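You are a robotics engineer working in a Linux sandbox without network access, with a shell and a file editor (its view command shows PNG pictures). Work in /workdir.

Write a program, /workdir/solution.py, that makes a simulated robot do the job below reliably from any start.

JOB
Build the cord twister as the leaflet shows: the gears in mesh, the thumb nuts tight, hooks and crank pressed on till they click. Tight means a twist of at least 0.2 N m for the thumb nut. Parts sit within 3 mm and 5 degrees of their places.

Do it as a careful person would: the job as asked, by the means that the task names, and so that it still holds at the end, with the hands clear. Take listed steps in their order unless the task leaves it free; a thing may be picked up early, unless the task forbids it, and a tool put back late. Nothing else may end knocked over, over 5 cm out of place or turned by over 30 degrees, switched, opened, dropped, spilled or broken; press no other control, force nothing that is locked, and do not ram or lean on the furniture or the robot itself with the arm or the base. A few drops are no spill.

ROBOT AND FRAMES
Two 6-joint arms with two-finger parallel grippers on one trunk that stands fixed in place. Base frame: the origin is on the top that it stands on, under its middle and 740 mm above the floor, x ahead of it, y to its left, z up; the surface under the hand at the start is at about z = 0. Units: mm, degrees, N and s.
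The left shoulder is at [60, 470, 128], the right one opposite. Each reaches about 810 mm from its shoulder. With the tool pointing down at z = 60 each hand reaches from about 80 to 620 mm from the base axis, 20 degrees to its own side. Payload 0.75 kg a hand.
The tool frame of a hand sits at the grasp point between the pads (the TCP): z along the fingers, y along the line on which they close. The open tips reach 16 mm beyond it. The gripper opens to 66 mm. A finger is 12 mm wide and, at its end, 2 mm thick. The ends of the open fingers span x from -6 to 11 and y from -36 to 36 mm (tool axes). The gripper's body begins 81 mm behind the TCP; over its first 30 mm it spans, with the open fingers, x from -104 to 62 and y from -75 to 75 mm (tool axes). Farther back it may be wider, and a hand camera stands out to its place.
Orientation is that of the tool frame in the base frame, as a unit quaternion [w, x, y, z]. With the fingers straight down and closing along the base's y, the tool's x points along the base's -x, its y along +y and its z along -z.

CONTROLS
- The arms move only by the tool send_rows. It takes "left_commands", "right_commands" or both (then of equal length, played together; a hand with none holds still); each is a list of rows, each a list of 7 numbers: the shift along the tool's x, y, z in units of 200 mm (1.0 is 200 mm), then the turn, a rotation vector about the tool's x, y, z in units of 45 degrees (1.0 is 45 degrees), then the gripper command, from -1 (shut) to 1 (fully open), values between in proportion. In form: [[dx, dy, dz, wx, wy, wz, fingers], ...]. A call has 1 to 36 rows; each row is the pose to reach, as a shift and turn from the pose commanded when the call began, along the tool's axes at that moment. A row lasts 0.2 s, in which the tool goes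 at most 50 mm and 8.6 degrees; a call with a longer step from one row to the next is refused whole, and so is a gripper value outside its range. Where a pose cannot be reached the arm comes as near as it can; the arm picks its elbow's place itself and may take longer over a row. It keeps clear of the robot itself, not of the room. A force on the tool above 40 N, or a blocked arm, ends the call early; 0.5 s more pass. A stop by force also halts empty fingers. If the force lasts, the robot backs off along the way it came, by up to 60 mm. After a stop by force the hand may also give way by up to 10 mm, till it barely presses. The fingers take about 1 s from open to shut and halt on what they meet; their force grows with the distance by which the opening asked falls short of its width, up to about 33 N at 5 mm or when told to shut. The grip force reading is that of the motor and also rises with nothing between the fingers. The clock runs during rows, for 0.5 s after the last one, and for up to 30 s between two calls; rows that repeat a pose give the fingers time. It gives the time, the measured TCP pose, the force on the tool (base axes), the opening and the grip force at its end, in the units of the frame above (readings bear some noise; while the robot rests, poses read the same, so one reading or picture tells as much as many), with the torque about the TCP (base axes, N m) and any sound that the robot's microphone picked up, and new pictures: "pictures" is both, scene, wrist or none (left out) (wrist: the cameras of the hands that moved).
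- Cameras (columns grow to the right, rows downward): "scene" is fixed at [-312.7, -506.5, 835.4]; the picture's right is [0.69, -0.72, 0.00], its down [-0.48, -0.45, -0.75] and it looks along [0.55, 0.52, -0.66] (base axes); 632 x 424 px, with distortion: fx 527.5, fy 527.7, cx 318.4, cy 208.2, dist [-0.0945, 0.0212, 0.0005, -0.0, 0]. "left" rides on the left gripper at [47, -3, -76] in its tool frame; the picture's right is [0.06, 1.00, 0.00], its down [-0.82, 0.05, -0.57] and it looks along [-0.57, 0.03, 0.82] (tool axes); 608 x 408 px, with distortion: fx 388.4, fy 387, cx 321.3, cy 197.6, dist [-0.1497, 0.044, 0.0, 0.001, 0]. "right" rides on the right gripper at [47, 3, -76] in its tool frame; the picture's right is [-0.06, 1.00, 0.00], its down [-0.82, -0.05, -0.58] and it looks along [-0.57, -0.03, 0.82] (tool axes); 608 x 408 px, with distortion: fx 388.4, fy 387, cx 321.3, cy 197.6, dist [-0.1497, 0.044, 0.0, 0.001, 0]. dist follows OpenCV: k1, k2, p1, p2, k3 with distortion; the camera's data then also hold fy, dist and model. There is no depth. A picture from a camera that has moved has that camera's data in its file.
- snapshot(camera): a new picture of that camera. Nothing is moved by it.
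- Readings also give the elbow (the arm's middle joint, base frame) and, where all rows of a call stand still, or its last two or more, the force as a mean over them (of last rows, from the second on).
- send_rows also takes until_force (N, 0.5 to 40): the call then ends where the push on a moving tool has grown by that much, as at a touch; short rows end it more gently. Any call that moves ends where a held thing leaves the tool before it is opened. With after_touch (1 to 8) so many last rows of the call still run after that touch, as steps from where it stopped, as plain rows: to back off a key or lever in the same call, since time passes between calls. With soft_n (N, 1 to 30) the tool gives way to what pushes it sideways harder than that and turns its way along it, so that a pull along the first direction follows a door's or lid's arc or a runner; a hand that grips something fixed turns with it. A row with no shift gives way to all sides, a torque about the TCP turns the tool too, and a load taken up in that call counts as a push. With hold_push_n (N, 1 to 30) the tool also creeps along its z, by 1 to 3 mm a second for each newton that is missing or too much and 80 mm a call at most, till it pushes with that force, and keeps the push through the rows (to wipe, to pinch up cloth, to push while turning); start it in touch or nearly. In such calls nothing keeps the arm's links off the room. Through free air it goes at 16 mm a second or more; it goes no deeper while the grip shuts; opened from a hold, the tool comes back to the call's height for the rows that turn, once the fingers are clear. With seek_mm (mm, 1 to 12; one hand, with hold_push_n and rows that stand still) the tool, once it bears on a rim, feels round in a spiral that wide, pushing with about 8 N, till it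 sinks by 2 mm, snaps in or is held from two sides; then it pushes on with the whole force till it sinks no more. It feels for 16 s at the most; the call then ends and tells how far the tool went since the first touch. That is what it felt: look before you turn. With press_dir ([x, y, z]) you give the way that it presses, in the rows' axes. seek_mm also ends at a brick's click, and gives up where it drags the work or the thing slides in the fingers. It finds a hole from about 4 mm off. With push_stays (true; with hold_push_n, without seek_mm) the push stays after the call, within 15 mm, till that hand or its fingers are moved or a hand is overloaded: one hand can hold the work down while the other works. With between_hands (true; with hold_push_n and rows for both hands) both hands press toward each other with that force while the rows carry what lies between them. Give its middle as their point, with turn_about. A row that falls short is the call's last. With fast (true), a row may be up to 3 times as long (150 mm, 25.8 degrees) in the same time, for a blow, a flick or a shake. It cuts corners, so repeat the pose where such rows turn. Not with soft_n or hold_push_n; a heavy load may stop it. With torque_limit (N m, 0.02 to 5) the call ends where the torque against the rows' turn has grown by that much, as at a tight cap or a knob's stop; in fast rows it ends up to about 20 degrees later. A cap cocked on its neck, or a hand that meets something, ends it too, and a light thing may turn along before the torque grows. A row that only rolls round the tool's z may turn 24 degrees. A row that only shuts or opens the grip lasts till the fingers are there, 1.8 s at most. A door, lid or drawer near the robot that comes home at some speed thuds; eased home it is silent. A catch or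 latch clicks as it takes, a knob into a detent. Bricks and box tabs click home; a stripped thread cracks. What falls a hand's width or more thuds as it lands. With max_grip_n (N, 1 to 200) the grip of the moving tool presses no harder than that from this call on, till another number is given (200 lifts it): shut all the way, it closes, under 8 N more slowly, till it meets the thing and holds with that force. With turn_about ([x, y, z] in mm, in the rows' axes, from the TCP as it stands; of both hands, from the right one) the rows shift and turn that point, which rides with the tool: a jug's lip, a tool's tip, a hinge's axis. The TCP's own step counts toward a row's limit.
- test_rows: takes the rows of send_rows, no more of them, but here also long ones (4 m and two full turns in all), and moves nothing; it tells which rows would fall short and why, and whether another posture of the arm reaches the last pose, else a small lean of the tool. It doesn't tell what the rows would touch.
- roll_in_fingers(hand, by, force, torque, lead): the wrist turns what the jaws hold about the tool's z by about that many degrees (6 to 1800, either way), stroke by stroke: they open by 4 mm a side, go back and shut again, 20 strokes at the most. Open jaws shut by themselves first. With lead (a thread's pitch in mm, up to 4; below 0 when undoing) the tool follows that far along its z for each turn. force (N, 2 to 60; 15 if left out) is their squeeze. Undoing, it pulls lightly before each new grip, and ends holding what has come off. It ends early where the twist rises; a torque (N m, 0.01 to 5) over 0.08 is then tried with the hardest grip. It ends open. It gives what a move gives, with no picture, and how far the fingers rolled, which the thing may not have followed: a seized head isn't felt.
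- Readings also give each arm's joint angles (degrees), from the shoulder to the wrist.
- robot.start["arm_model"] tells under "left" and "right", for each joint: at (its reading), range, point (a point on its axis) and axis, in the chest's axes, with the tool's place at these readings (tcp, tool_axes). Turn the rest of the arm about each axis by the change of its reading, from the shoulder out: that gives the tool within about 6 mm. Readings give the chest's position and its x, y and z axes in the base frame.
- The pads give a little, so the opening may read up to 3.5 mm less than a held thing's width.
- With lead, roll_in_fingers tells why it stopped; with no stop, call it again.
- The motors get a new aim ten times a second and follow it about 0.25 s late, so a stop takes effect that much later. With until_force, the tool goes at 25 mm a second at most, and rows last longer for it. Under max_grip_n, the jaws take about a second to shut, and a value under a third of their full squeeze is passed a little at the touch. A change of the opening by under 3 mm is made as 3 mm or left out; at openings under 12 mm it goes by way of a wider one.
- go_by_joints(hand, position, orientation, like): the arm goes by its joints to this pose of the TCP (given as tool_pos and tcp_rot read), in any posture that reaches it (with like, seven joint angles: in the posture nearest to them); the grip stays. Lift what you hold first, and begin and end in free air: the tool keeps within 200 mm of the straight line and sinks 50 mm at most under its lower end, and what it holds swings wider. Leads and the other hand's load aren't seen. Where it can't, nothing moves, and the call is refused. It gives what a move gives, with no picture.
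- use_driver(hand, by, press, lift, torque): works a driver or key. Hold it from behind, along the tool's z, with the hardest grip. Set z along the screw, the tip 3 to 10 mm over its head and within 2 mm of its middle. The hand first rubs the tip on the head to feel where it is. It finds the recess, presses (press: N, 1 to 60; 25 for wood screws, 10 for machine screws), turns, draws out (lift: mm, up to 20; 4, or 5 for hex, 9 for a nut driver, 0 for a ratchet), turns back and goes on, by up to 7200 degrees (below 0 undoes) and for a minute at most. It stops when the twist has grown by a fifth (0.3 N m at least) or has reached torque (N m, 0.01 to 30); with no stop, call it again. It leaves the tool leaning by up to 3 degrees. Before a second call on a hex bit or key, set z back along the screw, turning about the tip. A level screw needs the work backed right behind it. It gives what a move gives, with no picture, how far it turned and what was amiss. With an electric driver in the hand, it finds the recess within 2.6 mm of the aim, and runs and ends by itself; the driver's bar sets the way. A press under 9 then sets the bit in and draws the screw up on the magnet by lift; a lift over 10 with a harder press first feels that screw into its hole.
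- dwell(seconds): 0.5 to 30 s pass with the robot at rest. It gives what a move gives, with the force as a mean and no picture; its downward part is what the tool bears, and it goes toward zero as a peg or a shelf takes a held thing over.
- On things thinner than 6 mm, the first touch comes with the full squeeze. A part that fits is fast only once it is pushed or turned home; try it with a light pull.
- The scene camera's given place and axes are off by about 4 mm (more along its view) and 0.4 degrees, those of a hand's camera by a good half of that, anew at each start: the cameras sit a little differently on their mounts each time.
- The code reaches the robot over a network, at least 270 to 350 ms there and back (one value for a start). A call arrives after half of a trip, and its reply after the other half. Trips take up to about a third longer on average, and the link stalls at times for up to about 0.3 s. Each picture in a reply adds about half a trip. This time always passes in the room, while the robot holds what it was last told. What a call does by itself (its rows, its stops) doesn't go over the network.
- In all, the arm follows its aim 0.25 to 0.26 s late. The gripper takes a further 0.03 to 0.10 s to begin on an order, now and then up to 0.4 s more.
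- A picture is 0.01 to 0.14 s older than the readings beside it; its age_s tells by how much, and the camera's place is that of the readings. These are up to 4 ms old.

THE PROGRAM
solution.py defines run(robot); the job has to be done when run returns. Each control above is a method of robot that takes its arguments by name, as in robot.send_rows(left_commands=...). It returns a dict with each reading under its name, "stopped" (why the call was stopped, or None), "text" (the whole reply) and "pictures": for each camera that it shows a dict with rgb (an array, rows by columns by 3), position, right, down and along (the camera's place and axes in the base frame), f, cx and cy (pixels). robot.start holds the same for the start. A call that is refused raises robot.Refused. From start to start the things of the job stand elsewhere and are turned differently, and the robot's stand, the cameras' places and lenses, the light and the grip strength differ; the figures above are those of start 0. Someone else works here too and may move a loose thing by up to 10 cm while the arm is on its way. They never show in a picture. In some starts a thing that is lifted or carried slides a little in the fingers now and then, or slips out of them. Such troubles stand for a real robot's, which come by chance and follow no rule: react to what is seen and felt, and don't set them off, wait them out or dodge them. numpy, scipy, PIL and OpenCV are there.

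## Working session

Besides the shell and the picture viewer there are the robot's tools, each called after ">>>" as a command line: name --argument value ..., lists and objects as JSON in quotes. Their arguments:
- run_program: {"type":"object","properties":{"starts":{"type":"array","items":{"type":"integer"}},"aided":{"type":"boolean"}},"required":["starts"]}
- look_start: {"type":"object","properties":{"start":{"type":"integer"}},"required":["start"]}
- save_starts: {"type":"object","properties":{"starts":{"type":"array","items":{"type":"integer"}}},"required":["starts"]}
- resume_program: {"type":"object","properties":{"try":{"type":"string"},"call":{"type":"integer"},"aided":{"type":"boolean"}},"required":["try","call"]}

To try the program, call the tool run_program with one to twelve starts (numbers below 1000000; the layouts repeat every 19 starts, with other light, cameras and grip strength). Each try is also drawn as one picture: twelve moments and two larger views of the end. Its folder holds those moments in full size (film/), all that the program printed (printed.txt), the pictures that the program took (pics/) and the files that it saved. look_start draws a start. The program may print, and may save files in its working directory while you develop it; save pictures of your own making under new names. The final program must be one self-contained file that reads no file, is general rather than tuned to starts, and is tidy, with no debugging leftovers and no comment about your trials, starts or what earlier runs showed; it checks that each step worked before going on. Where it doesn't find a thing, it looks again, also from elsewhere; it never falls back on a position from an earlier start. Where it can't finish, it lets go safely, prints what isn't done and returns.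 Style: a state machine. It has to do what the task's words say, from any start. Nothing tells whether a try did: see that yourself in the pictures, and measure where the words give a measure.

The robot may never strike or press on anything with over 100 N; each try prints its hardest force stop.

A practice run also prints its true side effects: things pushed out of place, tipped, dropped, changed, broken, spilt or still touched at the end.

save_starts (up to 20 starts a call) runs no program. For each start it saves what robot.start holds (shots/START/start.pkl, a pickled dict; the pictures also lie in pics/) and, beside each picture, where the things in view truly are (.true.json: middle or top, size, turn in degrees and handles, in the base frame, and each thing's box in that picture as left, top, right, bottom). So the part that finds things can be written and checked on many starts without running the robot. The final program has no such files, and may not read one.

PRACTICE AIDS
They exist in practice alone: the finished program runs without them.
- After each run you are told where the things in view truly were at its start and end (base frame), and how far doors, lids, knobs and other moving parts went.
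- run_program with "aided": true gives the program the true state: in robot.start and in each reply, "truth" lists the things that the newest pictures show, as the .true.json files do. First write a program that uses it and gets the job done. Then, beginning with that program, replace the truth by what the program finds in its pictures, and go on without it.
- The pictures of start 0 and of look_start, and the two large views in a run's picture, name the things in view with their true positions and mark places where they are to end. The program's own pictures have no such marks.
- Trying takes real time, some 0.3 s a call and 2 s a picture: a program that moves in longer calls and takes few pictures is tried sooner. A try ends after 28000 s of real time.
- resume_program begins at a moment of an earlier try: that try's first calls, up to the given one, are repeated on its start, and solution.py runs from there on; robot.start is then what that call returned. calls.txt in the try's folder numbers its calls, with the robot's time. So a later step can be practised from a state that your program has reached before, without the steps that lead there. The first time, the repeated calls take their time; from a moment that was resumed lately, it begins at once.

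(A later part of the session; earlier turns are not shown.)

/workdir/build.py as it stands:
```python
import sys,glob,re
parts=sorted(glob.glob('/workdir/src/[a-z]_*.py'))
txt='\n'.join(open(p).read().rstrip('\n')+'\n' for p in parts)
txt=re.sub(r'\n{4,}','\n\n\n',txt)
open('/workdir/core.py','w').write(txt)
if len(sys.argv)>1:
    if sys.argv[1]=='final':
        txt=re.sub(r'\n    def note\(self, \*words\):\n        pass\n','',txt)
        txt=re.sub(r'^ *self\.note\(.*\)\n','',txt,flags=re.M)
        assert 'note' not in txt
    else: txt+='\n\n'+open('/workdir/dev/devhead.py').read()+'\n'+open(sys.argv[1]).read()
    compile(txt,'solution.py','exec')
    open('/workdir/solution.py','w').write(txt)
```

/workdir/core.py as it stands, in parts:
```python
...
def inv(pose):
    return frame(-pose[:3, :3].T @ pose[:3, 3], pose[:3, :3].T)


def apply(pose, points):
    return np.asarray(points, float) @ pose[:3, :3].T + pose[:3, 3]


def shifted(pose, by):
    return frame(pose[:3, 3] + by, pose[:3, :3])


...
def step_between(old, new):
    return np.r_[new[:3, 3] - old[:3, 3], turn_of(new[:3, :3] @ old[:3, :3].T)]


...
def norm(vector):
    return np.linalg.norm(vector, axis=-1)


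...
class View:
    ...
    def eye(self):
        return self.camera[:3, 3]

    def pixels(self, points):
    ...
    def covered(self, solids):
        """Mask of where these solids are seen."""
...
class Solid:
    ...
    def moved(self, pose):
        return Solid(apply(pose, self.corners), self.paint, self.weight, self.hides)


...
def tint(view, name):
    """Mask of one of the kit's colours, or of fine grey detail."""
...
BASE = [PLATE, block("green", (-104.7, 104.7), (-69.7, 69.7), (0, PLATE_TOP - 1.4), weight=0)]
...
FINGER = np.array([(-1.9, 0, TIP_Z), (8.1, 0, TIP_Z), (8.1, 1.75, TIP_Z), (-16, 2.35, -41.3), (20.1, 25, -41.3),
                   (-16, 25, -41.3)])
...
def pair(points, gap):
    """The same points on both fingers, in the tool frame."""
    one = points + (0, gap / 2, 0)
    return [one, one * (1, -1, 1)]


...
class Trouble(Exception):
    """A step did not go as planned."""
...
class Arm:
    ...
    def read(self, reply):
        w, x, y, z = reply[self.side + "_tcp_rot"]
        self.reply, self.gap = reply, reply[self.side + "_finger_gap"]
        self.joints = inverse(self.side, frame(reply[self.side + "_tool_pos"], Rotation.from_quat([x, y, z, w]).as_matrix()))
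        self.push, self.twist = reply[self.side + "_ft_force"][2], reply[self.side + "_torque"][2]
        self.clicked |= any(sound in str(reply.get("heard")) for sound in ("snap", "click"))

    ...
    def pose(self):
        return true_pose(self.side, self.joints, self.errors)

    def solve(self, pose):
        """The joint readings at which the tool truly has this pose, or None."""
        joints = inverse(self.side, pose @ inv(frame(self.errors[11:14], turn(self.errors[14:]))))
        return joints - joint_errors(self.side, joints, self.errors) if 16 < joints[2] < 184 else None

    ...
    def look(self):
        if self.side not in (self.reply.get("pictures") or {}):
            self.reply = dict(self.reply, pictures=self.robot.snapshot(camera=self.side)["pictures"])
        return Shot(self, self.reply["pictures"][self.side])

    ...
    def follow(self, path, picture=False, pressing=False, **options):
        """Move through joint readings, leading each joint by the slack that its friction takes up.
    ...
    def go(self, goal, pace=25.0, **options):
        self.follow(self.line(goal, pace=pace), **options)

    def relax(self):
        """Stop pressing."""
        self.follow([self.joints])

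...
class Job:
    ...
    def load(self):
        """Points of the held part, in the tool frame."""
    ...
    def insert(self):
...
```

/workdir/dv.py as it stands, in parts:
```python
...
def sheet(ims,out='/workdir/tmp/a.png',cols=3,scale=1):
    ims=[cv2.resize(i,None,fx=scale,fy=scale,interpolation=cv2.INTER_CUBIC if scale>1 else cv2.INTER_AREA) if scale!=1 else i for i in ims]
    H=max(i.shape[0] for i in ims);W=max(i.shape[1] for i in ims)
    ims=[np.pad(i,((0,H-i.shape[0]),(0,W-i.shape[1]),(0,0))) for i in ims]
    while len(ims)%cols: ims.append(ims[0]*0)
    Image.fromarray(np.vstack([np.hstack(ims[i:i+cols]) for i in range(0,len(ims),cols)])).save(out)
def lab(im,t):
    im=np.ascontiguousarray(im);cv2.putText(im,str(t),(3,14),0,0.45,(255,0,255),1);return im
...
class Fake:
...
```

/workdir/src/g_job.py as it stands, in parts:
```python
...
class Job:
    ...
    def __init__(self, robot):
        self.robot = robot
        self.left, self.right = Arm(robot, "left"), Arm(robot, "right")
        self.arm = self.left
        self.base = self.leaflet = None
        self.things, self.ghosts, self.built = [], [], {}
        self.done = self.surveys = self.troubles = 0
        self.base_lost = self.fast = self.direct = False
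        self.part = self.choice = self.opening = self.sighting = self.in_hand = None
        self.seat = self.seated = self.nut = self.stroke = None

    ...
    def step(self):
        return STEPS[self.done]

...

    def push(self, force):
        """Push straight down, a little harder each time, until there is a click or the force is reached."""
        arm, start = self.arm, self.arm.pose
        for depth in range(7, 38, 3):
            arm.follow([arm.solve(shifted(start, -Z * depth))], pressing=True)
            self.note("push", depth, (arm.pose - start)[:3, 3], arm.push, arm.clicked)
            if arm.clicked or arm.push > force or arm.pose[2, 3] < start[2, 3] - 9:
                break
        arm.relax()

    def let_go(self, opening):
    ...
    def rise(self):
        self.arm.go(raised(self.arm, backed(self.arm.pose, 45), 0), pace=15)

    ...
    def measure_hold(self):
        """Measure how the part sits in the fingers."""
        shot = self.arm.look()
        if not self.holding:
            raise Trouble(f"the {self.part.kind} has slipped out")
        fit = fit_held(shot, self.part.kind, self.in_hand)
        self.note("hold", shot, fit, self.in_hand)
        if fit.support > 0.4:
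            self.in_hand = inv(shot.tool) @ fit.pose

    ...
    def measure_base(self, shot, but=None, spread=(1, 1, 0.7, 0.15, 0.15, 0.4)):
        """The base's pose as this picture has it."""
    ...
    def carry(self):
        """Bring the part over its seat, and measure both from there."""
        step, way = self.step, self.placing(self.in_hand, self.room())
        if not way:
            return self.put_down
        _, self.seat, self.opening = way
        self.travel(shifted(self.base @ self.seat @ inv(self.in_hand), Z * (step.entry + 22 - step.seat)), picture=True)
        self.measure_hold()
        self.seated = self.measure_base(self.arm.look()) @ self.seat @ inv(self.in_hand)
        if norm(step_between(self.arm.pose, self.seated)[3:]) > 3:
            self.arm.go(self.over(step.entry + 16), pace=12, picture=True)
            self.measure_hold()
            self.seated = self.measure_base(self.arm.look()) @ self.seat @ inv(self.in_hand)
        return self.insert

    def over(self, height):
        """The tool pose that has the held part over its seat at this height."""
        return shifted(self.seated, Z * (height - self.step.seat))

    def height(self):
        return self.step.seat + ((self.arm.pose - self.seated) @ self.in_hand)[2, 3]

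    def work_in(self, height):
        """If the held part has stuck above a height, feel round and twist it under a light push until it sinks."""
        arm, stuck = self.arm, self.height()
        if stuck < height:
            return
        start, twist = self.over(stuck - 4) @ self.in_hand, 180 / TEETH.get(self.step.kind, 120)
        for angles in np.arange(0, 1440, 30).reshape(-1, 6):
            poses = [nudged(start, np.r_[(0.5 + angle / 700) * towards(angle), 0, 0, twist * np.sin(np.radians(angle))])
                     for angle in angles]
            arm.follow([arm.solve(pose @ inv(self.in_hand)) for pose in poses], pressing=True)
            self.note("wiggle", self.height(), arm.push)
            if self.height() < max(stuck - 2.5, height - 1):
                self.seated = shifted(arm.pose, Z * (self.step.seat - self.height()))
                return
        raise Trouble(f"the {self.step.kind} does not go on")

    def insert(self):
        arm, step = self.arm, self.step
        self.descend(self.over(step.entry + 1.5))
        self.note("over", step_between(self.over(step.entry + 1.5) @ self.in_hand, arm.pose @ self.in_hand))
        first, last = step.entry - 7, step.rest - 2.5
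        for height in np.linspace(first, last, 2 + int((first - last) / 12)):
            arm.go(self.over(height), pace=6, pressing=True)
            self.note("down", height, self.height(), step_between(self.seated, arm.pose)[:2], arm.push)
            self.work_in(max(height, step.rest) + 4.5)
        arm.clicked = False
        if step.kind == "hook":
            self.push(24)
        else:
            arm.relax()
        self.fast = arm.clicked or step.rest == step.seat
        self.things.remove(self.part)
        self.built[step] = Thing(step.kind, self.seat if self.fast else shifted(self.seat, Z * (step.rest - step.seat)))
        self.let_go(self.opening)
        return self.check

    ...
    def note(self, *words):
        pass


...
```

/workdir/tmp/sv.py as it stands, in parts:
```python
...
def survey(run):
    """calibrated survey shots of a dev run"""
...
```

```bash
cd /workdir; cat src/b_vision.py; cat tmp/findtest.py
```

```text
# ---------------------------------------------------------------------------
# Pictures, and fitting the outline of a known shape to them
# ---------------------------------------------------------------------------


class View:
    """One picture with its lens and the pose of its camera."""

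    def __init__(self, picture, camera, fingers=()):
        self.image = cv2.GaussianBlur(picture["rgb"].astype(np.float32), (0, 0), 0.6)
        self.focal = np.array([picture["f"], picture.get("fy", picture["f"])], float)
        self.centre = np.array([picture["cx"], picture["cy"]], float)
        self.dist = np.array(picture.get("dist", np.zeros(5)), float)
        self.camera, self.cache = camera, {}
        self.hidden = np.zeros(self.image.shape[:2], np.uint8)
        for corners in fingers:
            cv2.fillConvexPoly(self.hidden, cv2.convexHull(np.int32(self.pixels(corners))), 1)

    @property
    def eye(self):
        return self.camera[:3, 3]

    def pixels(self, points):
        seen = (np.asarray(points, float) - self.eye) @ self.camera[:3, :3]
        depth = np.maximum(seen[..., 2], 1.0)
        x, y = seen[..., 0] / depth, seen[..., 1] / depth
        k1, k2, p1, p2, k3 = self.dist
        r = np.minimum(x * x + y * y, 1.5)
        gain = 1 + r * (k1 + r * (k2 + r * k3))
        x, y = np.clip(x, -30, 30), np.clip(y, -30, 30)
        bent = [x * gain + 2 * p1 * x * y + p2 * (r + 2 * x * x), y * gain + p1 * (r + 2 * y * y) + 2 * p2 * x * y]
        return np.stack(bent, -1) * self.focal + self.centre

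    def rays(self, pixels):
        pixels = np.asarray(pixels, float)
        lens = np.array([[self.focal[0], 0, self.centre[0]], [0, self.focal[1], self.centre[1]], [0, 0, 1]])
        plain = cv2.undistortPoints(pixels.reshape(-1, 1, 2), lens, self.dist)[:, 0]
        return (np.c_[plain, np.ones(len(plain))] @ self.camera[:3, :3].T).reshape(pixels.shape[:-1] + (3,))

    def at_height(self, pixels, z):
        ray = self.rays(pixels)
        return self.eye + ray * (z - self.eye[2]) / np.minimum(ray[..., 2:], -1e-3)

    def inside(self, pixels, margin=2):
        rows, columns = self.hidden.shape
        u, v = pixels[..., 0], pixels[..., 1]
        return (u > margin) & (u < columns - 1 - margin) & (v > margin) & (v < rows - 1 - margin)

    def lookup(self, table, pixels):
        rows, columns = self.hidden.shape
        return table[np.clip(np.round(pixels[..., 1]).astype(int), 0, rows - 1),
                     np.clip(np.round(pixels[..., 0]).astype(int), 0, columns - 1)]

    def clear(self, pixels):
        return self.inside(pixels) & (self.lookup(self.hidden, pixels) == 0)

    def covered(self, solids):
        """Mask of where these solids are seen."""
        mask = np.zeros_like(self.hidden)
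        for solid in solids:
            ahead = solid.corners[(solid.corners - self.eye) @ self.camera[:3, 2] > 20]
            if len(ahead):
                cv2.fillConvexPoly(mask, cv2.convexHull(np.int32(np.clip(self.pixels(ahead), -5000, 5000))), 1)
        return mask > 0

    def colours(self, pixels, image=None):
        grid = np.float32(pixels if pixels.ndim == 3 else pixels[None])
        found = cv2.remap(self.image if image is None else image, grid[..., 0], grid[..., 1], cv2.INTER_LINEAR,
                          borderMode=cv2.BORDER_REPLICATE)
        return found if pixels.ndim == 3 else found[0]


def level(colour):
    return (colour[..., 0] + colour[..., 1] + colour[..., 2]) / 3 + 20


def yellowness(colour):
    return ((colour[..., 0] + colour[..., 1]) / 2 - colour[..., 2]) / level(colour)


def redness(colour):
    return (colour[..., 0] - colour[..., 1]) / level(colour)


def greenness(colour):
    return (colour[..., 1] - colour[..., 0]) / level(colour)


def blueness(colour):
    return (colour[..., 2] - colour[..., 0]) / level(colour)


def lightness(colour):
    return np.log(level(colour))


def darkness(colour):
    return -lightness(colour) - 1.2 * abs(redness(colour))


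# For each paint: what falls when its outline is crossed outwards (None: any change), and by how much at least.
PAINTS = {"green": (greenness, 0.07), "yellow": (yellowness, 0.12), "red": (redness, 0.12),
          "black": (darkness, 0.16), "white": (None, 0.035), "steel": (None, 0.05), "glass": (blueness, 0.035),
          "wire": (None, 0.05), "wood": (yellowness, 0.08), "finger": (darkness, 0.25)}
PAINT_NAMES = list(PAINTS)


class Solid:
    """A convex piece of a thing. If it has a paint, its outline is measured in pictures, and so are its creases.

    A crease is a circle round the z axis: its radius, its height, and how steeply the faces that meet there look up.
    """

    def __init__(self, corners, paint=None, weight=1.0, hides=True, creases=()):
        self.corners, self.paint, self.weight, self.hides = np.asarray(corners, float), paint, weight, hides
        self.creases = creases

    def moved(self, pose):
        return Solid(apply(pose, self.corners), self.paint, self.weight, self.hides)


def ring(radius, z, count=32, at=(0, 0)):
    angle = np.arange(count) * 2 * np.pi / count
    return np.c_[at[0] + radius * np.cos(angle), at[1] + radius * np.sin(angle), np.full(count, float(z))]


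def drum(paint, *rings, at=(0, 0), **options):
    """A round convex piece through rings of (radius, height)."""
    return Solid(np.vstack([ring(radius, z, at=at) for radius, z in rings]), paint, **options)


def block(paint, xs, ys, zs, **options):
    return Solid([(x, y, z) for x in xs for y in ys for z in zs], paint, **options)


def layers(view, solids, up):
    """Draw solids from the lowest to the highest along up: the height and the paint of what is seen at each pixel."""
    tops, paints = np.full(view.hidden.shape, -1e4, np.float32), np.full(view.hidden.shape, -1, np.int8)
    for solid in sorted((solid for solid in solids if solid.hides), key=lambda solid: (solid.corners @ up).max()):
        polygon = cv2.convexHull(np.int32(np.round(np.clip(view.pixels(solid.corners), -3000, 3000) * 16)))
        cv2.fillConvexPoly(tops, polygon, float((solid.corners @ up).max()), shift=4)
        cv2.fillConvexPoly(paints, polygon, PAINT_NAMES.index(solid.paint) if solid.paint else 99, shift=4)
    return tops, paints


def outline(view, solids, pose, others=(), spacing=3.0):
    """Points on the visible edges of a thing: place in its frame, outward direction in the picture, paint, weight."""
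    eye, found = apply(inv(pose), view.eye), []
    for solid in (solid for solid in solids if solid.paint and solid.weight):
        paint, pixels = PAINT_NAMES.index(solid.paint), view.pixels(apply(pose, solid.corners))
        order = cv2.convexHull(np.float32(pixels), returnPoints=False)[:, 0]
        order = np.r_[order, order[0]]
        run = np.r_[0, np.cumsum(norm(np.diff(pixels[order], axis=0)))]
        marks = np.arange(spacing / 2, run[-1], max(spacing, run[-1] / 260))
        edge = np.searchsorted(run, marks, "right") - 1
        share = (marks - run[edge]) / (run[edge + 1] - run[edge])
        along = np.diff(solid.corners[order], axis=0)[edge]
        found.append(np.c_[solid.corners[order[edge]] + along * share[:, None], unit(along),
                           np.tile([paint, solid.weight, solid.hides, False], (len(edge), 1))])
        for radius, z, *slopes in solid.creases:
            outwards = ring(1, 0, 4 + int(5 * radius * view.focal[0] / norm(eye) / spacing))
            rim = outwards * radius + Z * z
            facing = np.min([(unit(eye - rim) * (outwards * c + Z * s)).sum(1) for c, s, _ in map(towards, slopes)], 0)
            found.append(np.c_[rim, np.cross(Z, outwards), np.tile([paint, solid.weight, 1, 1], (len(rim), 1))][facing > 0.05])
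    found = np.vstack(found)
    points, (paint, weight, hides, crease) = apply(pose, found[:, :3]), found[:, 6:].T
    pixels = view.pixels(points)
    along = unit(view.pixels(points + 0.05 * found[:, 3:6] @ pose[:3, :3].T) - pixels)
    normals = np.c_[along[:, 1], -along[:, 0]]
    outer, inner = pixels + 2.0 * normals, pixels - 1.5 * normals
    up = pose[:3, 2] * (1 if eye[2] > 15 else -1)
    tops, paints = layers(view, [solid.moved(pose) for solid in solids], up)
    under = view.lookup(tops, np.array([outer, inner])) < points @ up + 0.5
    own = view.lookup(paints, np.array([outer, inner])) == paint
    keep = np.where(crease, own[0] | own[1], under[0] & ~own[0] & np.where(hides, own[1], under[1]))
    keep &= view.clear(pixels + 3 * normals) & view.clear(pixels - 3 * normals)
    if others:
        keep &= (view.lookup(layers(view, others, Z)[0], np.array([outer, inner])) < points[:, 2] + 0.5).all(0)
    return found[keep, :3], normals[keep], np.where(crease, PAINT_NAMES.index("steel"), paint)[keep].astype(int), weight[keep]


def find_edges(view, pixels, normals, paints, reach):
    """Offset of the best edge along each normal, and whether there is one."""
    steps = np.arange(-reach - 3, reach + 3.01, 0.5)
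    lines = pixels[:, None] + normals[:, None] * steps[None, :, None]
    colours = view.colours(lines)
    fall = np.zeros((len(pixels), len(steps) - 12))
    for index, (measure, least) in enumerate(PAINTS.values()):
        mine = paints == index
        if not mine.any():
            continue
        before, after = colours[mine, 3:-9], colours[mine, 9:-3]
        if measure is None:
            fall[mine] = norm(before - after) / (0.87 * (level(before) + level(after))) / least
        else:
            fall[mine] = (measure(before) - measure(after)) / least
    fall *= view.clear(lines[:, 3:-9]) & view.clear(lines[:, 9:-3])
    best = (fall * (1 - 0.4 * (steps[6:-6] / reach) ** 2)).argmax(1)
    rows = np.arange(len(pixels))
    window = colours[rows[:, None], best[:, None] + np.arange(13)]
    change = window[:, 1:4].mean(1) - window[:, 9:12].mean(1)
    slope = np.maximum((-np.diff(window, axis=1) * change[:, None]).sum(-1), 0) ** 2
    slope *= np.exp(-0.5 * ((np.arange(12) - 5.5) / 5) ** 2)
    fine = (slope * (np.arange(12) - 5.5) / 2).sum(1) / (slope.sum(1) + 1e-9)
    return steps[best + 6] + fine, fall[rows, best] > 1


class Fit:
    """The pose of a thing that best explains the edges in some views.

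    spread is the doubt about the guess, as six figures (shift and turn) or as a covariance, in the axes and about
    the origin of the guess. support is the share of the expected outline that lies on an edge; merit weighs how much
    of it does against how much does not.
    """

    def __init__(self, views, solids, guess, spread, reaches=(10, 6, 3, 2), others=()):
        spread = np.asarray(spread, float)
        prior = np.diag(1 / spread ** 2) if spread.ndim == 1 else np.linalg.inv(spread)
        self.pose, self.step, self.evidence = guess, np.zeros(6), np.zeros((6, 6))
        for reach in reaches:
            edges, expected = [], 0.0
            for view in views:
                points, normals, paints, weights = outline(view, solids, self.pose, others)
                if len(points):
                    pixels = view.pixels(apply(self.pose, points))
                    offsets, good = find_edges(view, pixels, normals, paints, reach)
                    found = pixels + normals * offsets[:, None]
                    edges.append((view, points[good], normals[good], found[good], weights[good]))
                    expected += weights.sum()
            if sum(len(edge[1]) for edge in edges) < 6:
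                self.support, self.count, self.merit = 0.0, 0, -np.inf
                return
            weights = np.concatenate([edge[4] for edge in edges])
            for attempt in range(4):
                misses = self._misses(edges, guess, self.step)
                if attempt == 0:
                    slopes = np.array([self._misses(edges, guess, self.step + 0.01 * axis) - misses
                                       for axis in np.eye(6)]).T / 0.01
                trust = weights / (1 + (misses / max(0.6, reach / (2 + attempt))) ** 2) ** 2
                self.evidence = slopes.T @ (slopes * trust[:, None])
                self.step -= np.linalg.solve(self.evidence + prior, slopes.T @ (trust * misses) + prior @ self.step)
            self.pose = guess @ frame(self.step[:3], turn(self.step[3:]))
            near = abs(self._misses(edges, guess, self.step)) < 1.0
            self.support, self.count = weights[near].sum() / expected, int(near.sum())
            self.merit = (self.support - 0.35) * expected

    @staticmethod
    def _misses(edges, guess, step):
        pose = guess @ frame(step[:3], turn(step[3:]))
        return np.concatenate([((view.pixels(apply(pose, points)) - found) * normals).sum(1)
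                               for view, points, normals, found, _ in edges])


def scan(views, solids, poses, reach, others=(), axes=(X, Y)):
    """Slide each pose up to reach mm along two axes until its outline lies best on edges. The best ones come first."""
    scale = max(view.focal[0] / norm(poses[0][:3, 3] - view.eye) for view in views)
    steps = [np.linspace(-reach, reach, 2 * count + 1) if count else [0.0]
             for count in np.int32(np.minimum(reach * scale * norm(np.array(axes)) / 1.3, 14))]
    shifts, ranked = np.stack(np.meshgrid(*steps), -1).reshape(-1, 2), []
    for pose in poses:
        score = np.zeros(len(shifts))
        for view in views:
            points, normals, paints, weights = outline(view, solids, pose, others)
            every = 1 + len(points) // 100
            points, normals, paints, weights = apply(pose, points[::every]), normals[::every], paints[::every], weights[::every]
            pixels = view.pixels(points)
            slides = [view.pixels(points + axis) - pixels for axis in axes]
            pixels = pixels + shifts[:, None, :1] * slides[0] + shifts[:, None, 1:] * slides[1]
            for index in np.unique(paints):
                mine = paints == index
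                slope = view.colours(pixels[:, mine], paint_slopes(view, index))
                fall = -(slope * normals[mine]).sum(-1)
                fall = abs(fall) if list(PAINTS.values())[index][0] is None else np.maximum(fall, 0)
                score += (fall / (fall + 1.5) * (fall / (norm(slope) + 1e-6)) ** 2 - 0.2) @ weights[mine] * every
        ranked.append((score.max(), shifted(pose, shifts[score.argmax()] @ np.array(axes))))
    return [pose for _, pose in sorted(ranked, key=lambda entry: -entry[0])]


def best_of(fits):
    return max(fits, key=lambda fit: fit.merit)


def paint_slopes(view, index):
    if index not in view.cache:
        measure, least = list(PAINTS.values())[index]
        values = cv2.GaussianBlur((measure or lightness)(view.image) / least, (0, 0), 0.8)
        slopes = np.dstack([cv2.Sobel(values, cv2.CV_32F, 1, 0), cv2.Sobel(values, cv2.CV_32F, 0, 1)]) / 2
        slopes[cv2.dilate(view.hidden, np.ones((5, 5))) > 0] = 0
        slopes[[0, -1]] = slopes[:, [0, -1]] = 0
        view.cache[index] = slopes
    return view.cache[index]


def tint(view, name):
    """Mask of one of the kit's colours, or of fine grey detail."""
    if name not in view.cache:
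        image, shown = view.image, view.hidden == 0
        gold, red, light = (image[..., 1] - image[..., 2]) / level(image), redness(image), lightness(image)
        grey = cv2.erode(np.uint8((abs(red) < 0.13) & (abs(gold) < 0.15) & shown), np.ones((3, 3))) > 0
        dark = (light < np.percentile(light[shown], 75) - 0.7) & (abs(red) < 0.2) & (gold < 0.15)
        slope = np.hypot(cv2.Sobel(light, cv2.CV_32F, 1, 0), cv2.Sobel(light, cv2.CV_32F, 0, 1)) / 8
        wood = (red > 0.14) & (red < 0.5) & (gold > 0.1) & (gold < 0.42)
        disc = cv2.getStructuringElement(cv2.MORPH_ELLIPSE, (41, 41))
        shaded = cv2.morphologyEx(cv2.blur(light, (3, 3)), cv2.MORPH_BLACKHAT, disc) > 0.2
        on_wood = cv2.morphologyEx(np.uint8(wood), cv2.MORPH_CLOSE, disc) > 0
        masks = {"yellow": (gold > 0.36) & (red > -0.05) & (red < 0.5), "red": red > 0.55, "wood": wood, "dark": dark,
                 "green": (red < -0.15) & (gold > 0.02), "busy": grey & ~dark & (slope > 0.025),
                 "steel": grey & ~dark & ((slope > 0.025) | shaded | on_wood), "rough": (slope > 0.025) | dark}
        view.cache.update({key: mask & shown for key, mask in masks.items()})
    return view.cache[name]
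import sys;sys.path.insert(0,'/workdir/tmp')
from sv import *
from cmp import NAMES
import core
def test(run,kinds):
    arms,S,B,T,L=survey(run);t0=time.time()
    fixed=[x.moved(B) for x in BASE];Lf=find_leaflet(S,fixed);fixed+=ROBOT
    fixed+=[x.moved(l) for l in ([Lf] if Lf is not None else [flat((485,y,0)) for y in(-100,150,400)]) for x in LEAFLET]
    W=collections.Counter([s.kind for s in set(STEPS)]+['peg board','roll'])
    seen=[];ident=core.identify
    def spy(kind,views,*a,**k):
        t=ident(kind,views,*a,**k);t.views=views;t.raw=t.score;seen.append(t);return t
    core.identify=spy;F=find_things(S,W,fixed);core.identify=ident;ims=[]
    T=[t for t in T if NAMES.get(t['name']) in W]
    def dist(t): return min([norm((t.middle-x['centre'])[:2]) for x in T if NAMES[x['name']]==t.kind]+[999])
    line='%s %.0fs%s'%(run[4:],time.time()-t0,' NOLEAFLET' if Lf is None else '')
    for k in W:
        true=[t for t in F if t.kind==k and dist(t)<14];false=sorted([t for t in seen if t.kind==k and dist(t)>30],key=lambda t:-t.score)
        miss=[x for x in T if NAMES[x['name']]==k and not any(norm((t.middle-x['centre'])[:2])<14 for t in true)]
        if k in kinds or miss: line+=' | %s %s false %s'%(k,['%.2f'%t.score for t in true],['%.2f %s'%(t.score,np.int32(t.middle[:2])) for t in false[:1]])
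        for x in miss:
            near=[t for t in seen if t.kind==k and norm((t.middle-x['centre'])[:2])<30];line+=' MISS %s %s'%(np.int32(x['centre']),['%.2f/%.2f'%(t.score,t.raw) for t in near])
            for v in best_views(S,np.array(x['centre'])+ring(20,0),2): ims.append(overlay(v,SHAPES[k],near[0].pose if near else frame(np.array(x['centre'])-middle_of(k)),crop=90,scale=2,text='%s miss %s'%(run[9:],k)))
        for t in false[:1]:
            if t.score>LOOKS[k].support-0.03 and (k in kinds or t in F):
                for v in t.views[:2]: ims.append(overlay(v,SHAPES[k],t.pose,crop=90,scale=2,text='%s false %s %.2f'%(run[9:],k,t.score)))
    return line.replace("'",""),ims
def job(a): return test(*a)
if __name__=='__main__':
    import multiprocessing as mp
    runs=[r[5:] for a in sys.argv[2:] for r in sorted(glob.glob('runs/'+a))];A=[]
    for line,ims in mp.Pool(2).imap(job,[(r,sys.argv[1].split(',')) for r in runs]): print(line,flush=True);A+=ims
    if A: sheet(A[:48],cols=8)
```

```bash
cd /workdir; ls runs | tail -30 | tr '\n' ' '; grep -h -E "push|PRESS|INSERT| down | over |wiggle" runs/031_start3/notes.txt runs/032_start3/notes.txt runs/030_start3/notes.txt 2>/dev/null | cut -c1-150 | head -90
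```

```text
010_start3 011_start3 012_start3 013_start3 014_start0 014_start1 014_start2 014_start4 014_start5 014_start6 014_start7 014_start8 015_start3 016_start3 017_start3 018_start3 019_start3 020_start3 021_start3 022_start3 023_start3 024_start3 025_start3 026_start3 027_start3 028_start3 029_start3 030_start3 031_start3 032_start3 254 INSERT 9 left nut t=591
259  over [-0.73  0.3  -2.04  0.36  0.37  0.17]
260  down 50.3 54.498981381548404 [ 1.58 -2.36] 5.7
261  down 44.5 47.56196436358286 [ 0.65 -1.37] 3.6
351 INSERT 10 left nut t=818
354  over [-0.21 -0.13  0.46  0.1   0.09  0.01]
355  down 50.3 54.789275497805036 [-0.73 -0.66] 8.3
356  down 44.5 46.56289740245113 [ 0.89 -1.66] 2.5
436 INSERT 11 left nut t=997
440  over [-0.04 -0.24 -0.62  0.07 -0.02  0.08]
441  down 50.3 55.82123567670295 [-0.48  0.23] 11.6
442  wiggle 55.96144088131763 1.3
443  wiggle 53.88827985281412 -0.4
444  wiggle 52.76564442244749 -4.7
445  down 44.5 47.25959014047542 [ 0.2  -0.33] 2.7
618 INSERT 15 left hook t=1391
622  over [-0.1   0.53 -0.34  0.3   0.29 -0.06]
623  down 48.0 48.31451027514696 [-0.13 -0.08] 1.2
624  down 44.5 47.53266303789827 [ 0.06 -0.19] 4.8
625  push 7 [-0.03 -0.15 -0.76] 10.4 False
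626  push 10 [ 0.17 -0.17 -0.83] 12.1 False
627  push 13 [ 0.27 -0.18 -1.23] 11.9 True
655 INSERT 16 left hook t=1472
658  over [ 0.18  0.34  1.24 -0.09  0.03 -0.1 ]
659  down 48.0 47.855597525226884 [-0.68 -0.44] 4.6
660  down 44.5 47.7518000515001 [-0.98 -0.73] 8.4
661  push 7 [-0.02 -0.18 -0.22] 13.6 False
662  push 10 [ 0.19  0.23 -0.91] 14.9 True
336 INSERT 10 left nut t=780
339  over [ 0.18  0.23  0.47 -0.12 -0.15  0.11]
340  down 50.3 55.16443176342169 [0.11 0.26] 11.9
341  wiggle 55.19342062339578 2.8
342  wiggle 50.71789660490611 -1.0
343  down 44.5 44.96747550710574 [-0.02  0.01] 7.7
461 INSERT 11 left nut t=1054
466  over [-0.18  0.44  0.53 -0.1   0.22 -0.22]
467  down 50.3 51.76897994953046 [-0.41 -1.58] 1.7
468  down 44.5 45.452892933097594 [ 0.05 -1.7 ] 5.3
604 INSERT 15 left hook t=1400
607  over [ 0.22 -0.39 -0.01 -0.07 -0.05  0.05]
608  down 48.0 47.975698821734525 [ 0.37 -0.77] 1.3
609  down 44.5 47.19890299413792 [-0.04 -0.45] 4.8
610  push 7 [ 0.18 -0.09 -0.12] 9.6 False
611  push 10 [ 0.17 -0.49 -0.23] 13.3 False
612  push 13 [ 0.06 -0.79 -0.43] 15.8 False
613  push 16 [ 0.26 -0.28 -1.34] 18.6 True
641 INSERT 16 left hook t=1481
644  over [ 0.45 -0.13 -0.61 -0.24  0.12  0.13]
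645  down 48.0 49.26065118238032 [0.04 0.8 ] 4.0
646  down 44.5 49.25950377928949 [0.04 0.7 ] 8.5
647  push 7 [ 0.1 -0.2 -0.1] 13.3 False
648  push 10 [ 0.19 -0.29 -0.11] 17.0 False
649  push 13 [ 0.49 -1.32 -0.77] 18.4 False
650  push 16 [ 0.77 -2.32 -1.77] 17.7 False
651  push 19 [ 2.25 -4.04 -5.24] 16.4 False
652  push 22 [ 2.44 -4.33 -9.75] 15.3 False
742 INSERT 16 left hook t=1846
745  over [ 0.13 -0.14  2.66 -0.14 -0.19 -0.  ]
746  down 48.0 56.89974127039143 [ 1.84 -1.73] 17.1
747  wiggle 56.97797687485215 0.3
748  wiggle 56.578264115833534 9.5
749  wiggle 56.7996915826126 4.0
750  wiggle 56.87304773802245 8.2
751  wiggle 56.692639514131685 6.2
752  wiggle 56.76857626745836 10.7
753  wiggle 56.380148940552004 6.1
754  wiggle 56.47258833990149 13.2
757 INSERT 16 left hook t=1874
760  over [ 0.07 -0.06 -0.02 -0.32 -0.1  -0.23]
761  down 48.0 48.52048121715318 [-0.5   0.36] 3.2
762  down 44.5 48.20716908140936 [-0.2   0.16] 7.5
763  push 7 [ 0.2  -0.11 -0.19] 13.7 False
764  push 10 [ 0.2  -0.51 -0.67] 14.7 True
```

```bash
cd /workdir; python3 - <<'E'
import re
p='src/g_job.py';s=open(p).read()
def rep(a,b,n=1):
    global s
    assert s.count(a)==n,(a,s.count(a))
    s=s.replace(a,b)
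rep('''    def push(self, force):
        """Push straight down, a little harder each time, until there is a click or the force is reached."""
        arm, start = self.arm, self.arm.pose
        for depth in range(7, 38, 3):
            arm.follow([arm.solve(shifted(start, -Z * depth))], pressing=True)
            self.note("push", depth, (arm.pose - start)[:3, 3], arm.push, arm.clicked)
            if arm.clicked or arm.push > force or arm.pose[2, 3] < start[2, 3] - 9:
                break
        arm.relax()
''','''    def push(self, force, way):
        """Push down ever harder until the force is reached, the hand slips by more than a way, or (True) it clicks."""
        arm, start = self.arm, self.arm.pose
        arm.clicked = False
        for depth in range(7, 38, 3):
            arm.follow([arm.solve(shifted(start, -Z * depth))], pressing=True)
            self.note("push", depth, (arm.pose - start)[:3, 3], arm.push, arm.clicked)
            if arm.clicked or arm.push > force or norm((arm.pose - start)[:3, 3] * (2, 2, 1)) > way:
                break
        arm.relax()
        return arm.clicked
''')
rep('''        self.seated = self.measure_base(self.arm.look()) @ self.seat @ inv(self.in_hand)
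        if norm(step_between(self.arm.pose, self.seated)[3:]) > 3:
            self.arm.go(self.over(step.entry + 16), pace=12, picture=True)
            self.measure_hold()
            self.seated = self.measure_base(self.arm.look()) @ self.seat @ inv(self.in_hand)
''','''        self.target = self.measure_base(self.arm.look()) @ self.seat
        if norm(step_between(self.arm.pose @ self.in_hand, self.target)[3:]) > 3:
            self.arm.go(self.over(step.entry + 16), pace=12, picture=True)
            self.measure_hold()
            self.target = self.measure_base(self.arm.look()) @ self.seat
''')
rep("return shifted(self.seated, Z * (height - self.step.seat))","return shifted(self.target, Z * (height - self.step.seat)) @ inv(self.in_hand)")
rep("return self.step.seat + ((self.arm.pose - self.seated) @ self.in_hand)[2, 3]","return self.step.seat + (self.arm.pose @ self.in_hand - self.target)[2, 3]")
rep("self.seated = shifted(arm.pose, Z * (self.step.seat - self.height()))","self.target = shifted(arm.pose @ self.in_hand, Z * (self.step.seat - self.height()))")
rep("step_between(self.seated, arm.pose)[:2]","step_between(self.target, arm.pose @ self.in_hand)[:2]")
rep("self.seat = self.seated = self.nut","self.seat = self.target = self.nut")
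rep('''        arm.clicked = False
        if step.kind == "hook":
            self.push(24)
        else:
            arm.relax()
        self.fast = arm.clicked or step.rest == step.seat
''','''        self.fast = step.rest == step.seat
        if step.kind != "hook":
            arm.relax()
        elif self.push(24, 3):
            self.fast = True
        else:
            self.measure_hold()
            if self.height() > step.rest + 3:
                raise Trouble("the hook does not go on")
''')
rep('''        arm.clicked = False
        self.push(force)
        self.rise()
        self.fast = arm.clicked or step.kind == "cover"
''','''        self.fast = self.push(force, 9) or step.kind == "cover"
        self.rise()
''')
rep('''        if fit.support > 0.4:
            self.in_hand = inv(shot.tool) @ fit.pose''','''        if fit.support > (0.5 if self.part.kind == "hook" else 0.4):
            self.in_hand = inv(shot.tool) @ fit.pose''')
open(p,'w').write(s)
E
python3 build.py; sed -n 312,335p src/g_job.py; cat tmp/sv.py; cat dv.py | head -80
```

```text
    # States: finding things

    def survey(self):
        """Look over the whole table, from other places each time. The bare base also serves to calibrate the arms."""
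        shift, swing = (35 * towards(140 * self.surveys), 20 * (-1) ** self.surveys) if self.surveys else (0, 0)
        self.surveys += 1
        self.part, shots = None, []
        for arm in (self.left, self.right):
            self.use(arm)
            shots += self.view_from(frame(np.add((x, y, 190), shift), hand_turn(yaw + swing)) for x, y, yaw in LOOKOUTS[arm.side])
            if self.base is None:
                fits = [fit for fit in map(find_base, shots) if fit]
                if not fits:
                    raise Trouble("the base is not to be seen")
                self.base = levelled(max(fits, key=lambda fit: fit.count).pose)
            shots += self.view_from(viewpoint(self.base[:3, 3] + Z * 10, distance, yaw + swing, slant)
                                    for distance, yaw, slant in BASE_VIEWS[arm.side])
        if not self.built:
            sightings = [(shot, inv(shot.tool) @ fit.pose, fit.evidence) for shot, fit in zip(shots, map(find_base, shots))
                         if fit and norm((fit.pose - self.base)[:3, 3]) < 60]
            self.base = calibrate([self.left, self.right], sightings, self.base)
            for shot in shots:
                shot.refresh()
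        if self.leaflet is None:
from dv import *
import os
def survey(run):
    """calibrated survey shots of a dev run"""
    L=load(run);r=Fake(L[0]['o']);arms={k:Arm(r,k) for k in('left','right')}
    line=[l for l in open(f'runs/{run}/notes.txt') if ' things ' in l][0];n=int(line.split()[0])
    d,A,name=pickle.load(open(f'runs/{run}/state_{n}.pkl','rb'));S=[]
    for k in arms: arms[k].errors=A[k]['errors']
    for e in L[1:n+1]:
        for k in (e['o'].get('pictures') or {}):
            if k in arms and 'left_tool_pos' in e['o']: arms[k].read(e['o']);S.append(arms[k].look())
    from cmp import truths
    return arms,S,d['base'],truths(L,n+1),L
def ortho(v,x0,x1,y0,y1,z,s=2):
    g=np.stack(np.meshgrid(np.arange(x1,x0,-1/s),np.arange(y1,y0,-1/s),[z],indexing='ij'),-1)[:,:,0];p=v.pixels(g)
    im=np.uint8(np.clip(v.colours(p)*v.clear(p)[...,None]*1.3,0,255));return im,v.clear(p).mean()
if __name__=='__main__':
    arms,S,B,T,L=survey('014_start8');ims=[]
    for c,w in(((60,470),170),((0,0),170)):
        O=[ortho(v,c[0]-w,c[0]+w,c[1]-w,c[1]+w,6,1.5)+(v,) for v in S];O.sort(key=lambda o:-o[1]/(norm(o[2].eye[:2]-c)+200))
        for im,_,v in O[:3]:
            im=np.ascontiguousarray(im)
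            for r in (50,100,120): cv2.circle(im,(int(w*1.5),)*2,int(r*1.5),(255,0,255),1)
            ims.append(lab(im,v.eye.round()))
    sheet(ims,cols=3)
import sys,pickle,json,glob,time
sys.path.insert(0,'/workdir')
from core import *
import core
from PIL import Image
np.set_printoptions(suppress=True,linewidth=200,precision=2)
def given(p):
    R=np.array([p['right'],p['down'],p['along']]).T;u,_,v=np.linalg.svd(R);return frame(p['position'],u@v)
def tool(o,h):
    q=o[h+'_tcp_rot'];return frame(o[h+'_tool_pos'],Rotation.from_quat([*q[1:],q[0]]).as_matrix())
def load(run):
    L=pickle.load(open(f'/workdir/runs/{run}/log.pkl','rb'))
    for e in L:
        for p in (e['o'].get('pictures') or {}).values():
            if p['rgb'].ndim<3: p['rgb']=cv2.imdecode(p['rgb'],1)
    return L
def sheet(ims,out='/workdir/tmp/a.png',cols=3,scale=1):
    ims=[cv2.resize(i,None,fx=scale,fy=scale,interpolation=cv2.INTER_CUBIC if scale>1 else cv2.INTER_AREA) if scale!=1 else i for i in ims]
    H=max(i.shape[0] for i in ims);W=max(i.shape[1] for i in ims)
    ims=[np.pad(i,((0,H-i.shape[0]),(0,W-i.shape[1]),(0,0))) for i in ims]
    while len(ims)%cols: ims.append(ims[0]*0)
    Image.fromarray(np.vstack([np.hstack(ims[i:i+cols]) for i in range(0,len(ims),cols)])).save(out)
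def lab(im,t):
    im=np.ascontiguousarray(im);cv2.putText(im,str(t),(3,14),0,0.45,(255,0,255),1);return im
def overlay(v,solids,pose,others=(),crop=None,scale=2,text='',gain=1):
    im=np.clip(v.image*gain,0,255).astype(np.uint8);im=cv2.resize(im,None,fx=scale,fy=scale,interpolation=cv2.INTER_CUBIC if scale>1 else cv2.INTER_AREA)
    P,n,pa,w=outline(v,solids,pose,others);uv=v.pixels(apply(pose,P))
    for u in uv: cv2.circle(im,tuple(np.int32(((u+0.5)*scale-0.5)*16)),8,(0,255,255),-1,cv2.LINE_AA,4)
    if crop:
        c=v.pixels(apply(pose,np.vstack([s.corners for s in solids])));c=(c.min(0)+c.max(0))/2*scale;k=int(crop*scale/2)
        im=np.pad(im,((k,k),(k,k),(0,0)));c=np.clip(np.int32(c),0,[im.shape[1]-2*k,im.shape[0]-2*k]);im=im[c[1]:c[1]+2*k,c[0]:c[0]+2*k]
    return lab(im[::-1,::-1].copy(),text)
from scipy.spatial import cKDTree
def shapefit(items,build,g,gprior,reaches=(6,4,3,2,2),verbose=True):
    """items: [views, guess, spread, extra]; build(g,extra)->solids"""
    g=np.array(g,float);g0=g.copy();gp=np.array(gprior,float);poses=[it[1] for it in items]
    for k,reach in enumerate(reaches):
        S=np.diag(1/gp**2);b=(g-g0)/gp**2;rs=[];fits=[]
        for it in items:
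            f=Fit(it[0],build(g,it[3]),it[1],it[2],reaches=(20,12,8,5,3,2) if len(it)<5 else it[4]);fits.append(f)
            A=[];B=[];r=[]
            for v in it[0]:
                P,n,pa,w=outline(v,build(g,it[3]),f.pose);uv=v.pixels(apply(f.pose,P));off,ok=find_edges(v,uv,n,pa,reach);P,n,uv,off=P[ok],n[ok],uv[ok],off[ok]
                A.append(np.array([((v.pixels(apply(f.pose@frame(e[:3],turn(e[3:])),P))-uv)*n).sum(1)/0.01 for e in np.eye(6)*0.01]).T);r.append(-off);Bs=[]
                for e in np.eye(len(g))*0.05:
                    P2,n2,_,_=outline(v,build(g+e,it[3]),f.pose);u2=v.pixels(apply(f.pose,P2));d,j=cKDTree(u2).query(uv)
                    Bs.append(np.where((d<1)&((n2[j]*n).sum(1)>0.97),((u2[j]-uv)*n).sum(1),0)/0.05)
                B.append(np.array(Bs).T)
            A,B,r=np.vstack(A),np.vstack(B),np.concatenate(r);w=1/(1+(r/max(reach/3,.6))**2);rs.append(r);A=A*w[:,None];B=B*w[:,None];r=r*w
            Pi=np.diag(1/np.array(it[2],float)**2);Hi=np.linalg.inv(A.T@A+Pi);S+=B.T@B-B.T@A@Hi@A.T@B;b+=B.T@r-B.T@A@Hi@(A.T@r+Pi@f.step)
        g=g-np.linalg.solve(S,b)
    if verbose: print(g,'+-',np.sqrt(np.diag(np.linalg.inv(S))),'med',np.median(abs(np.concatenate(rs))).round(2),'support',np.array([f.support for f in fits]))
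    return g,fits

class Fake:
    def __init__(s,start): s.start=start
def shots006(st):
    """calibrated shots of an exploration run"""
    sys.path.insert(0,'/workdir/tmp');from cal import find_base
    L=load(f'006_start{st}');r=Fake(L[0]['o']);arms=[Arm(r,'left'),Arm(r,'right')];S=[];sight=[];B=None
    for i,e in enumerate(L):
        if not e.get('tag') or not e['o'].get('pictures'): continue
        a=arms[e['h']=='right'];a.read(e['o']);s=a.look();s.i=i;s.tag=e['tag'];s.truth=e['o'].get('truth',[]);S.append(s)
        if s.tag=='base':
            f=find_base(s)
            if f and f.support>.7: sight.append((s,inv(s.tool)@f.pose,f.evidence));B=f.pose
    B=calibrate(arms,sight,B)
    for s in S: s.refresh()
    return arms,S,B
```

```bash
cd /workdir; cat > tmp/lf.py <<'E'
import sys;sys.path.insert(0,'/workdir/tmp')
from sv import *
arms,S,B,T,L=survey('014_start7')
fixed=[x.moved(B) for x in BASE]
ims=[]
for v in S:
    if v.camera[0,2]>0.35 and len(ims)<12:
        im=np.uint8(np.clip(v.image,0,255))[::-1,::-1];g=(tint(v,'green')&~v.covered(fixed))[::-1,::-1]
        ims.append(lab(im.copy(),v.eye.round()));ims.append(np.uint8(np.dstack([g]*3)*255))
sheet(ims,cols=4,scale=0.6)
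print([(t['name'],t['centre'],t['yaw']) for t in T if 'leaf' in t['name']])
E
PYTHONPATH=$PYTHONPATH:. python3 tmp/lf.py; python3 -c "
import pickle
L=pickle.load(open('tmp/layouts.pkl','rb'))
print(type(L))
for k in L:
    x=L[k] if isinstance(L,dict) else k
    print(k if isinstance(L,dict) else '',[(t['name'],t.get('centre'),t.get('yaw')) for t in (x.values() if isinstance(x,dict) else x) if 'leaf' in t['name']])
"
```

```text
[]
<class 'dict'>
0 []
1 []
2 []
3 []
4 []
5 []
6 []
7 []
8 []
9 []
10 []
11 []
12 []
13 []
14 []
15 []
16 []
17 []
18 []
```

View /workdir/tmp/a.png

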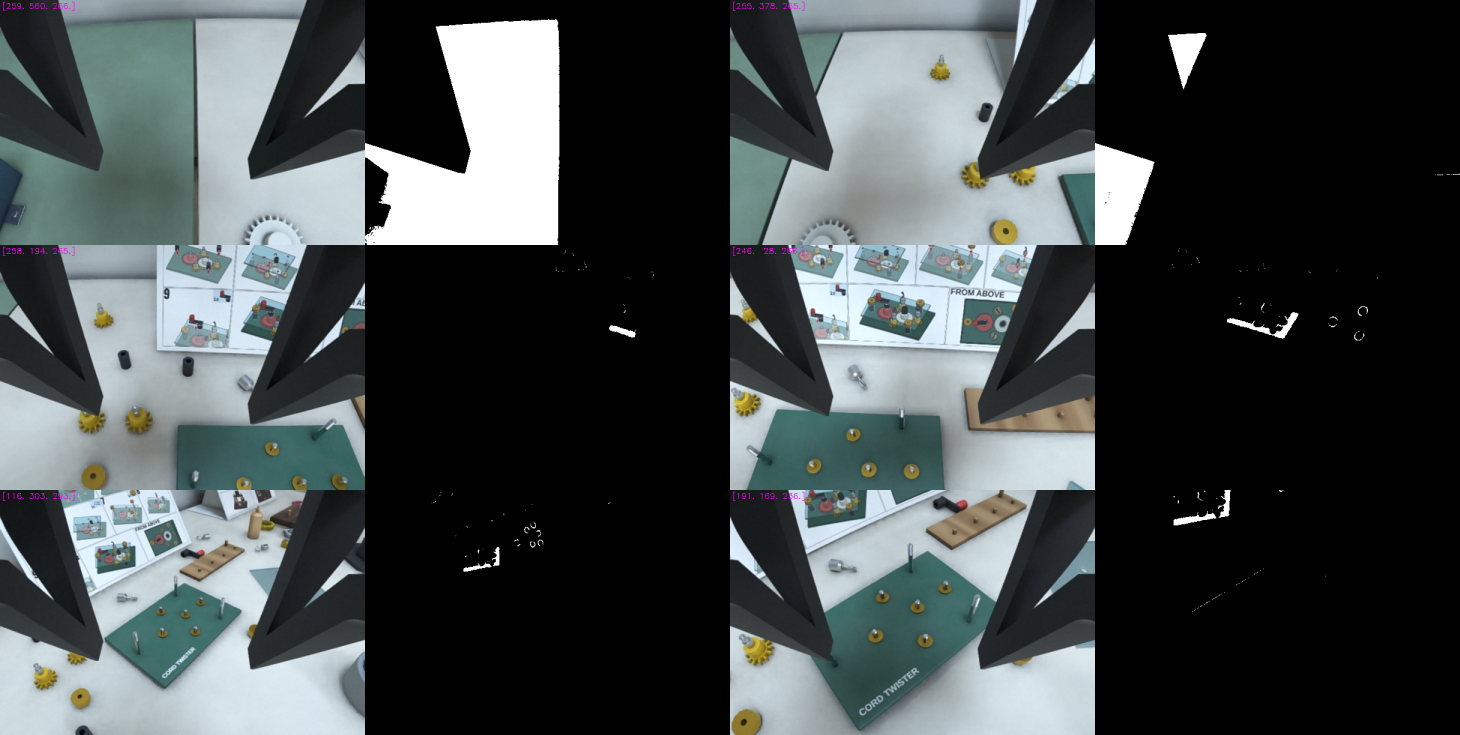

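```bash
cd /workdir; ls shots | tr '\n' ' '; cat > tmp/wb.py <<'E'
import sys;sys.path.insert(0,'/workdir/tmp')
from sv import *
for st in sorted(int(x) for x in os.listdir('shots')):
    o=pickle.load(open(f'shots/{st}/start.pkl','rb'));line='%3d'%st
    for side in('left','right'):
        a=Arm(Fake(o),side);v=a.look()
        m=np.zeros_like(v.hidden)
        for c in pair(FINGER,a.gap): cv2.fillConvexPoly(m,cv2.convexHull(np.int32(v.pixels(apply(v.tool,c)))),1)
        m=cv2.erode(m,np.ones((9,9)))>0
        f=v.image[m].mean(0);im=v.image[v.hidden==0];l=im.mean(1);b=np.median(im[l>np.percentile(l,60)],0)
        line+=' | %s f %5.1f %s  bright %5.1f %s'%(side[0],f[1],(f/f[1])[[0,2]].round(2),b[1],(b/b[1])[[0,2]].round(2))
    print(line)
E
PYTHONPATH=$PYTHONPATH:. python3 tmp/wb.py
```

```text
0 1 10 11 12 13 14 15 16 17 18 2 3 4 5 6 7 8 9   0 | l f  35.2 [0.91 1.05]  bright 178.7 [0.95 1.04] | r f  43.6 [0.98 1.04]  bright 198.2 [0.97 1.02]
  1 | l f  45.7 [0.92 0.99]  bright 224.9 [0.96 1.01] | r f  36.4 [1.   0.96]  bright 167.9 [1.01 0.96]
  2 | l f  39.8 [0.95 0.94]  bright 173.9 [0.98 0.95] | r f  46.0 [1.06 0.92]  bright 196.6 [1.03 0.94]
  3 | l f  42.7 [0.96 1.01]  bright 209.9 [0.98 1.  ] | r f  41.2 [0.99 0.99]  bright 198.4 [0.98 0.99]
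  4 | l f  47.5 [0.98 0.96]  bright 209.4 [1.01 0.96] | r f  51.0 [1.   0.98]  bright 219.3 [0.98 0.99]
  5 | l f  53.9 [0.92 0.98]  bright 227.1 [0.95 0.97] | r f  45.4 [1.   0.99]  bright 200.6 [1.   0.98]
  6 | l f  39.2 [0.9  1.04]  bright 194.8 [0.94 1.03] | r f  45.6 [1.04 0.99]  bright 199.4 [1.04 0.98]
  7 | l f  47.5 [0.9  1.04]  bright 203.4 [0.94 1.03] | r f  46.4 [0.98 1.  ]  bright 184.4 [0.99 1.  ]
  8 | l f  35.8 [0.95 0.99]  bright 175.0 [1.   0.98] | r f  30.4 [1. 1.]  bright 158.6 [0.99 1.  ]
  9 | l f  44.7 [1.01 0.98]  bright 200.8 [1.02 0.98] | r f  41.5 [1.06 0.96]  bright 199.2 [1.02 0.97]
 10 | l f  48.1 [0.97 0.95]  bright 213.9 [0.97 0.97] | r f  42.2 [1.02 0.94]  bright 192.2 [1.01 0.94]
 11 | l f  37.9 [0.97 1.02]  bright 191.7 [1.   1.02] | r f  39.7 [0.99 1.  ]  bright 172.7 [1.01 0.99]
 12 | l f  39.3 [0.94 1.01]  bright 201.9 [0.97 1.01] | r f  35.9 [1.02 1.01]  bright 180.3 [1.   1.01]
 13 | l f  51.7 [0.93 1.01]  bright 223.9 [0.98 1.01] | r f  51.1 [0.99 1.02]  bright 223.2 [1. 1.]
 14 | l f  46.8 [0.97 0.99]  bright 211.3 [0.97 1.01] | r f  48.2 [0.98 1.  ]  bright 216.7 [0.99 0.99]
 15 | l f  44.7 [0.98 1.  ]  bright 215.8 [1.01 0.99] | r f  43.8 [1.03 0.99]  bright 209.5 [1. 1.]
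 16 | l f  45.5 [0.96 0.97]  bright 201.9 [1.   0.97] | r f  38.7 [1.06 0.96]  bright 175.7 [1.06 0.96]
 17 | l f  48.9 [1.01 0.98]  bright 233.5 [1.05 0.97] | r f  48.4 [0.95 1.01]  bright 211.9 [0.96 1.  ]
 18 | l f  48.3 [0.93 1.02]  bright 185.9 [0.96 1.01] | r f  44.3 [1. 1.]  bright 183.9 [1.02 0.98]
```

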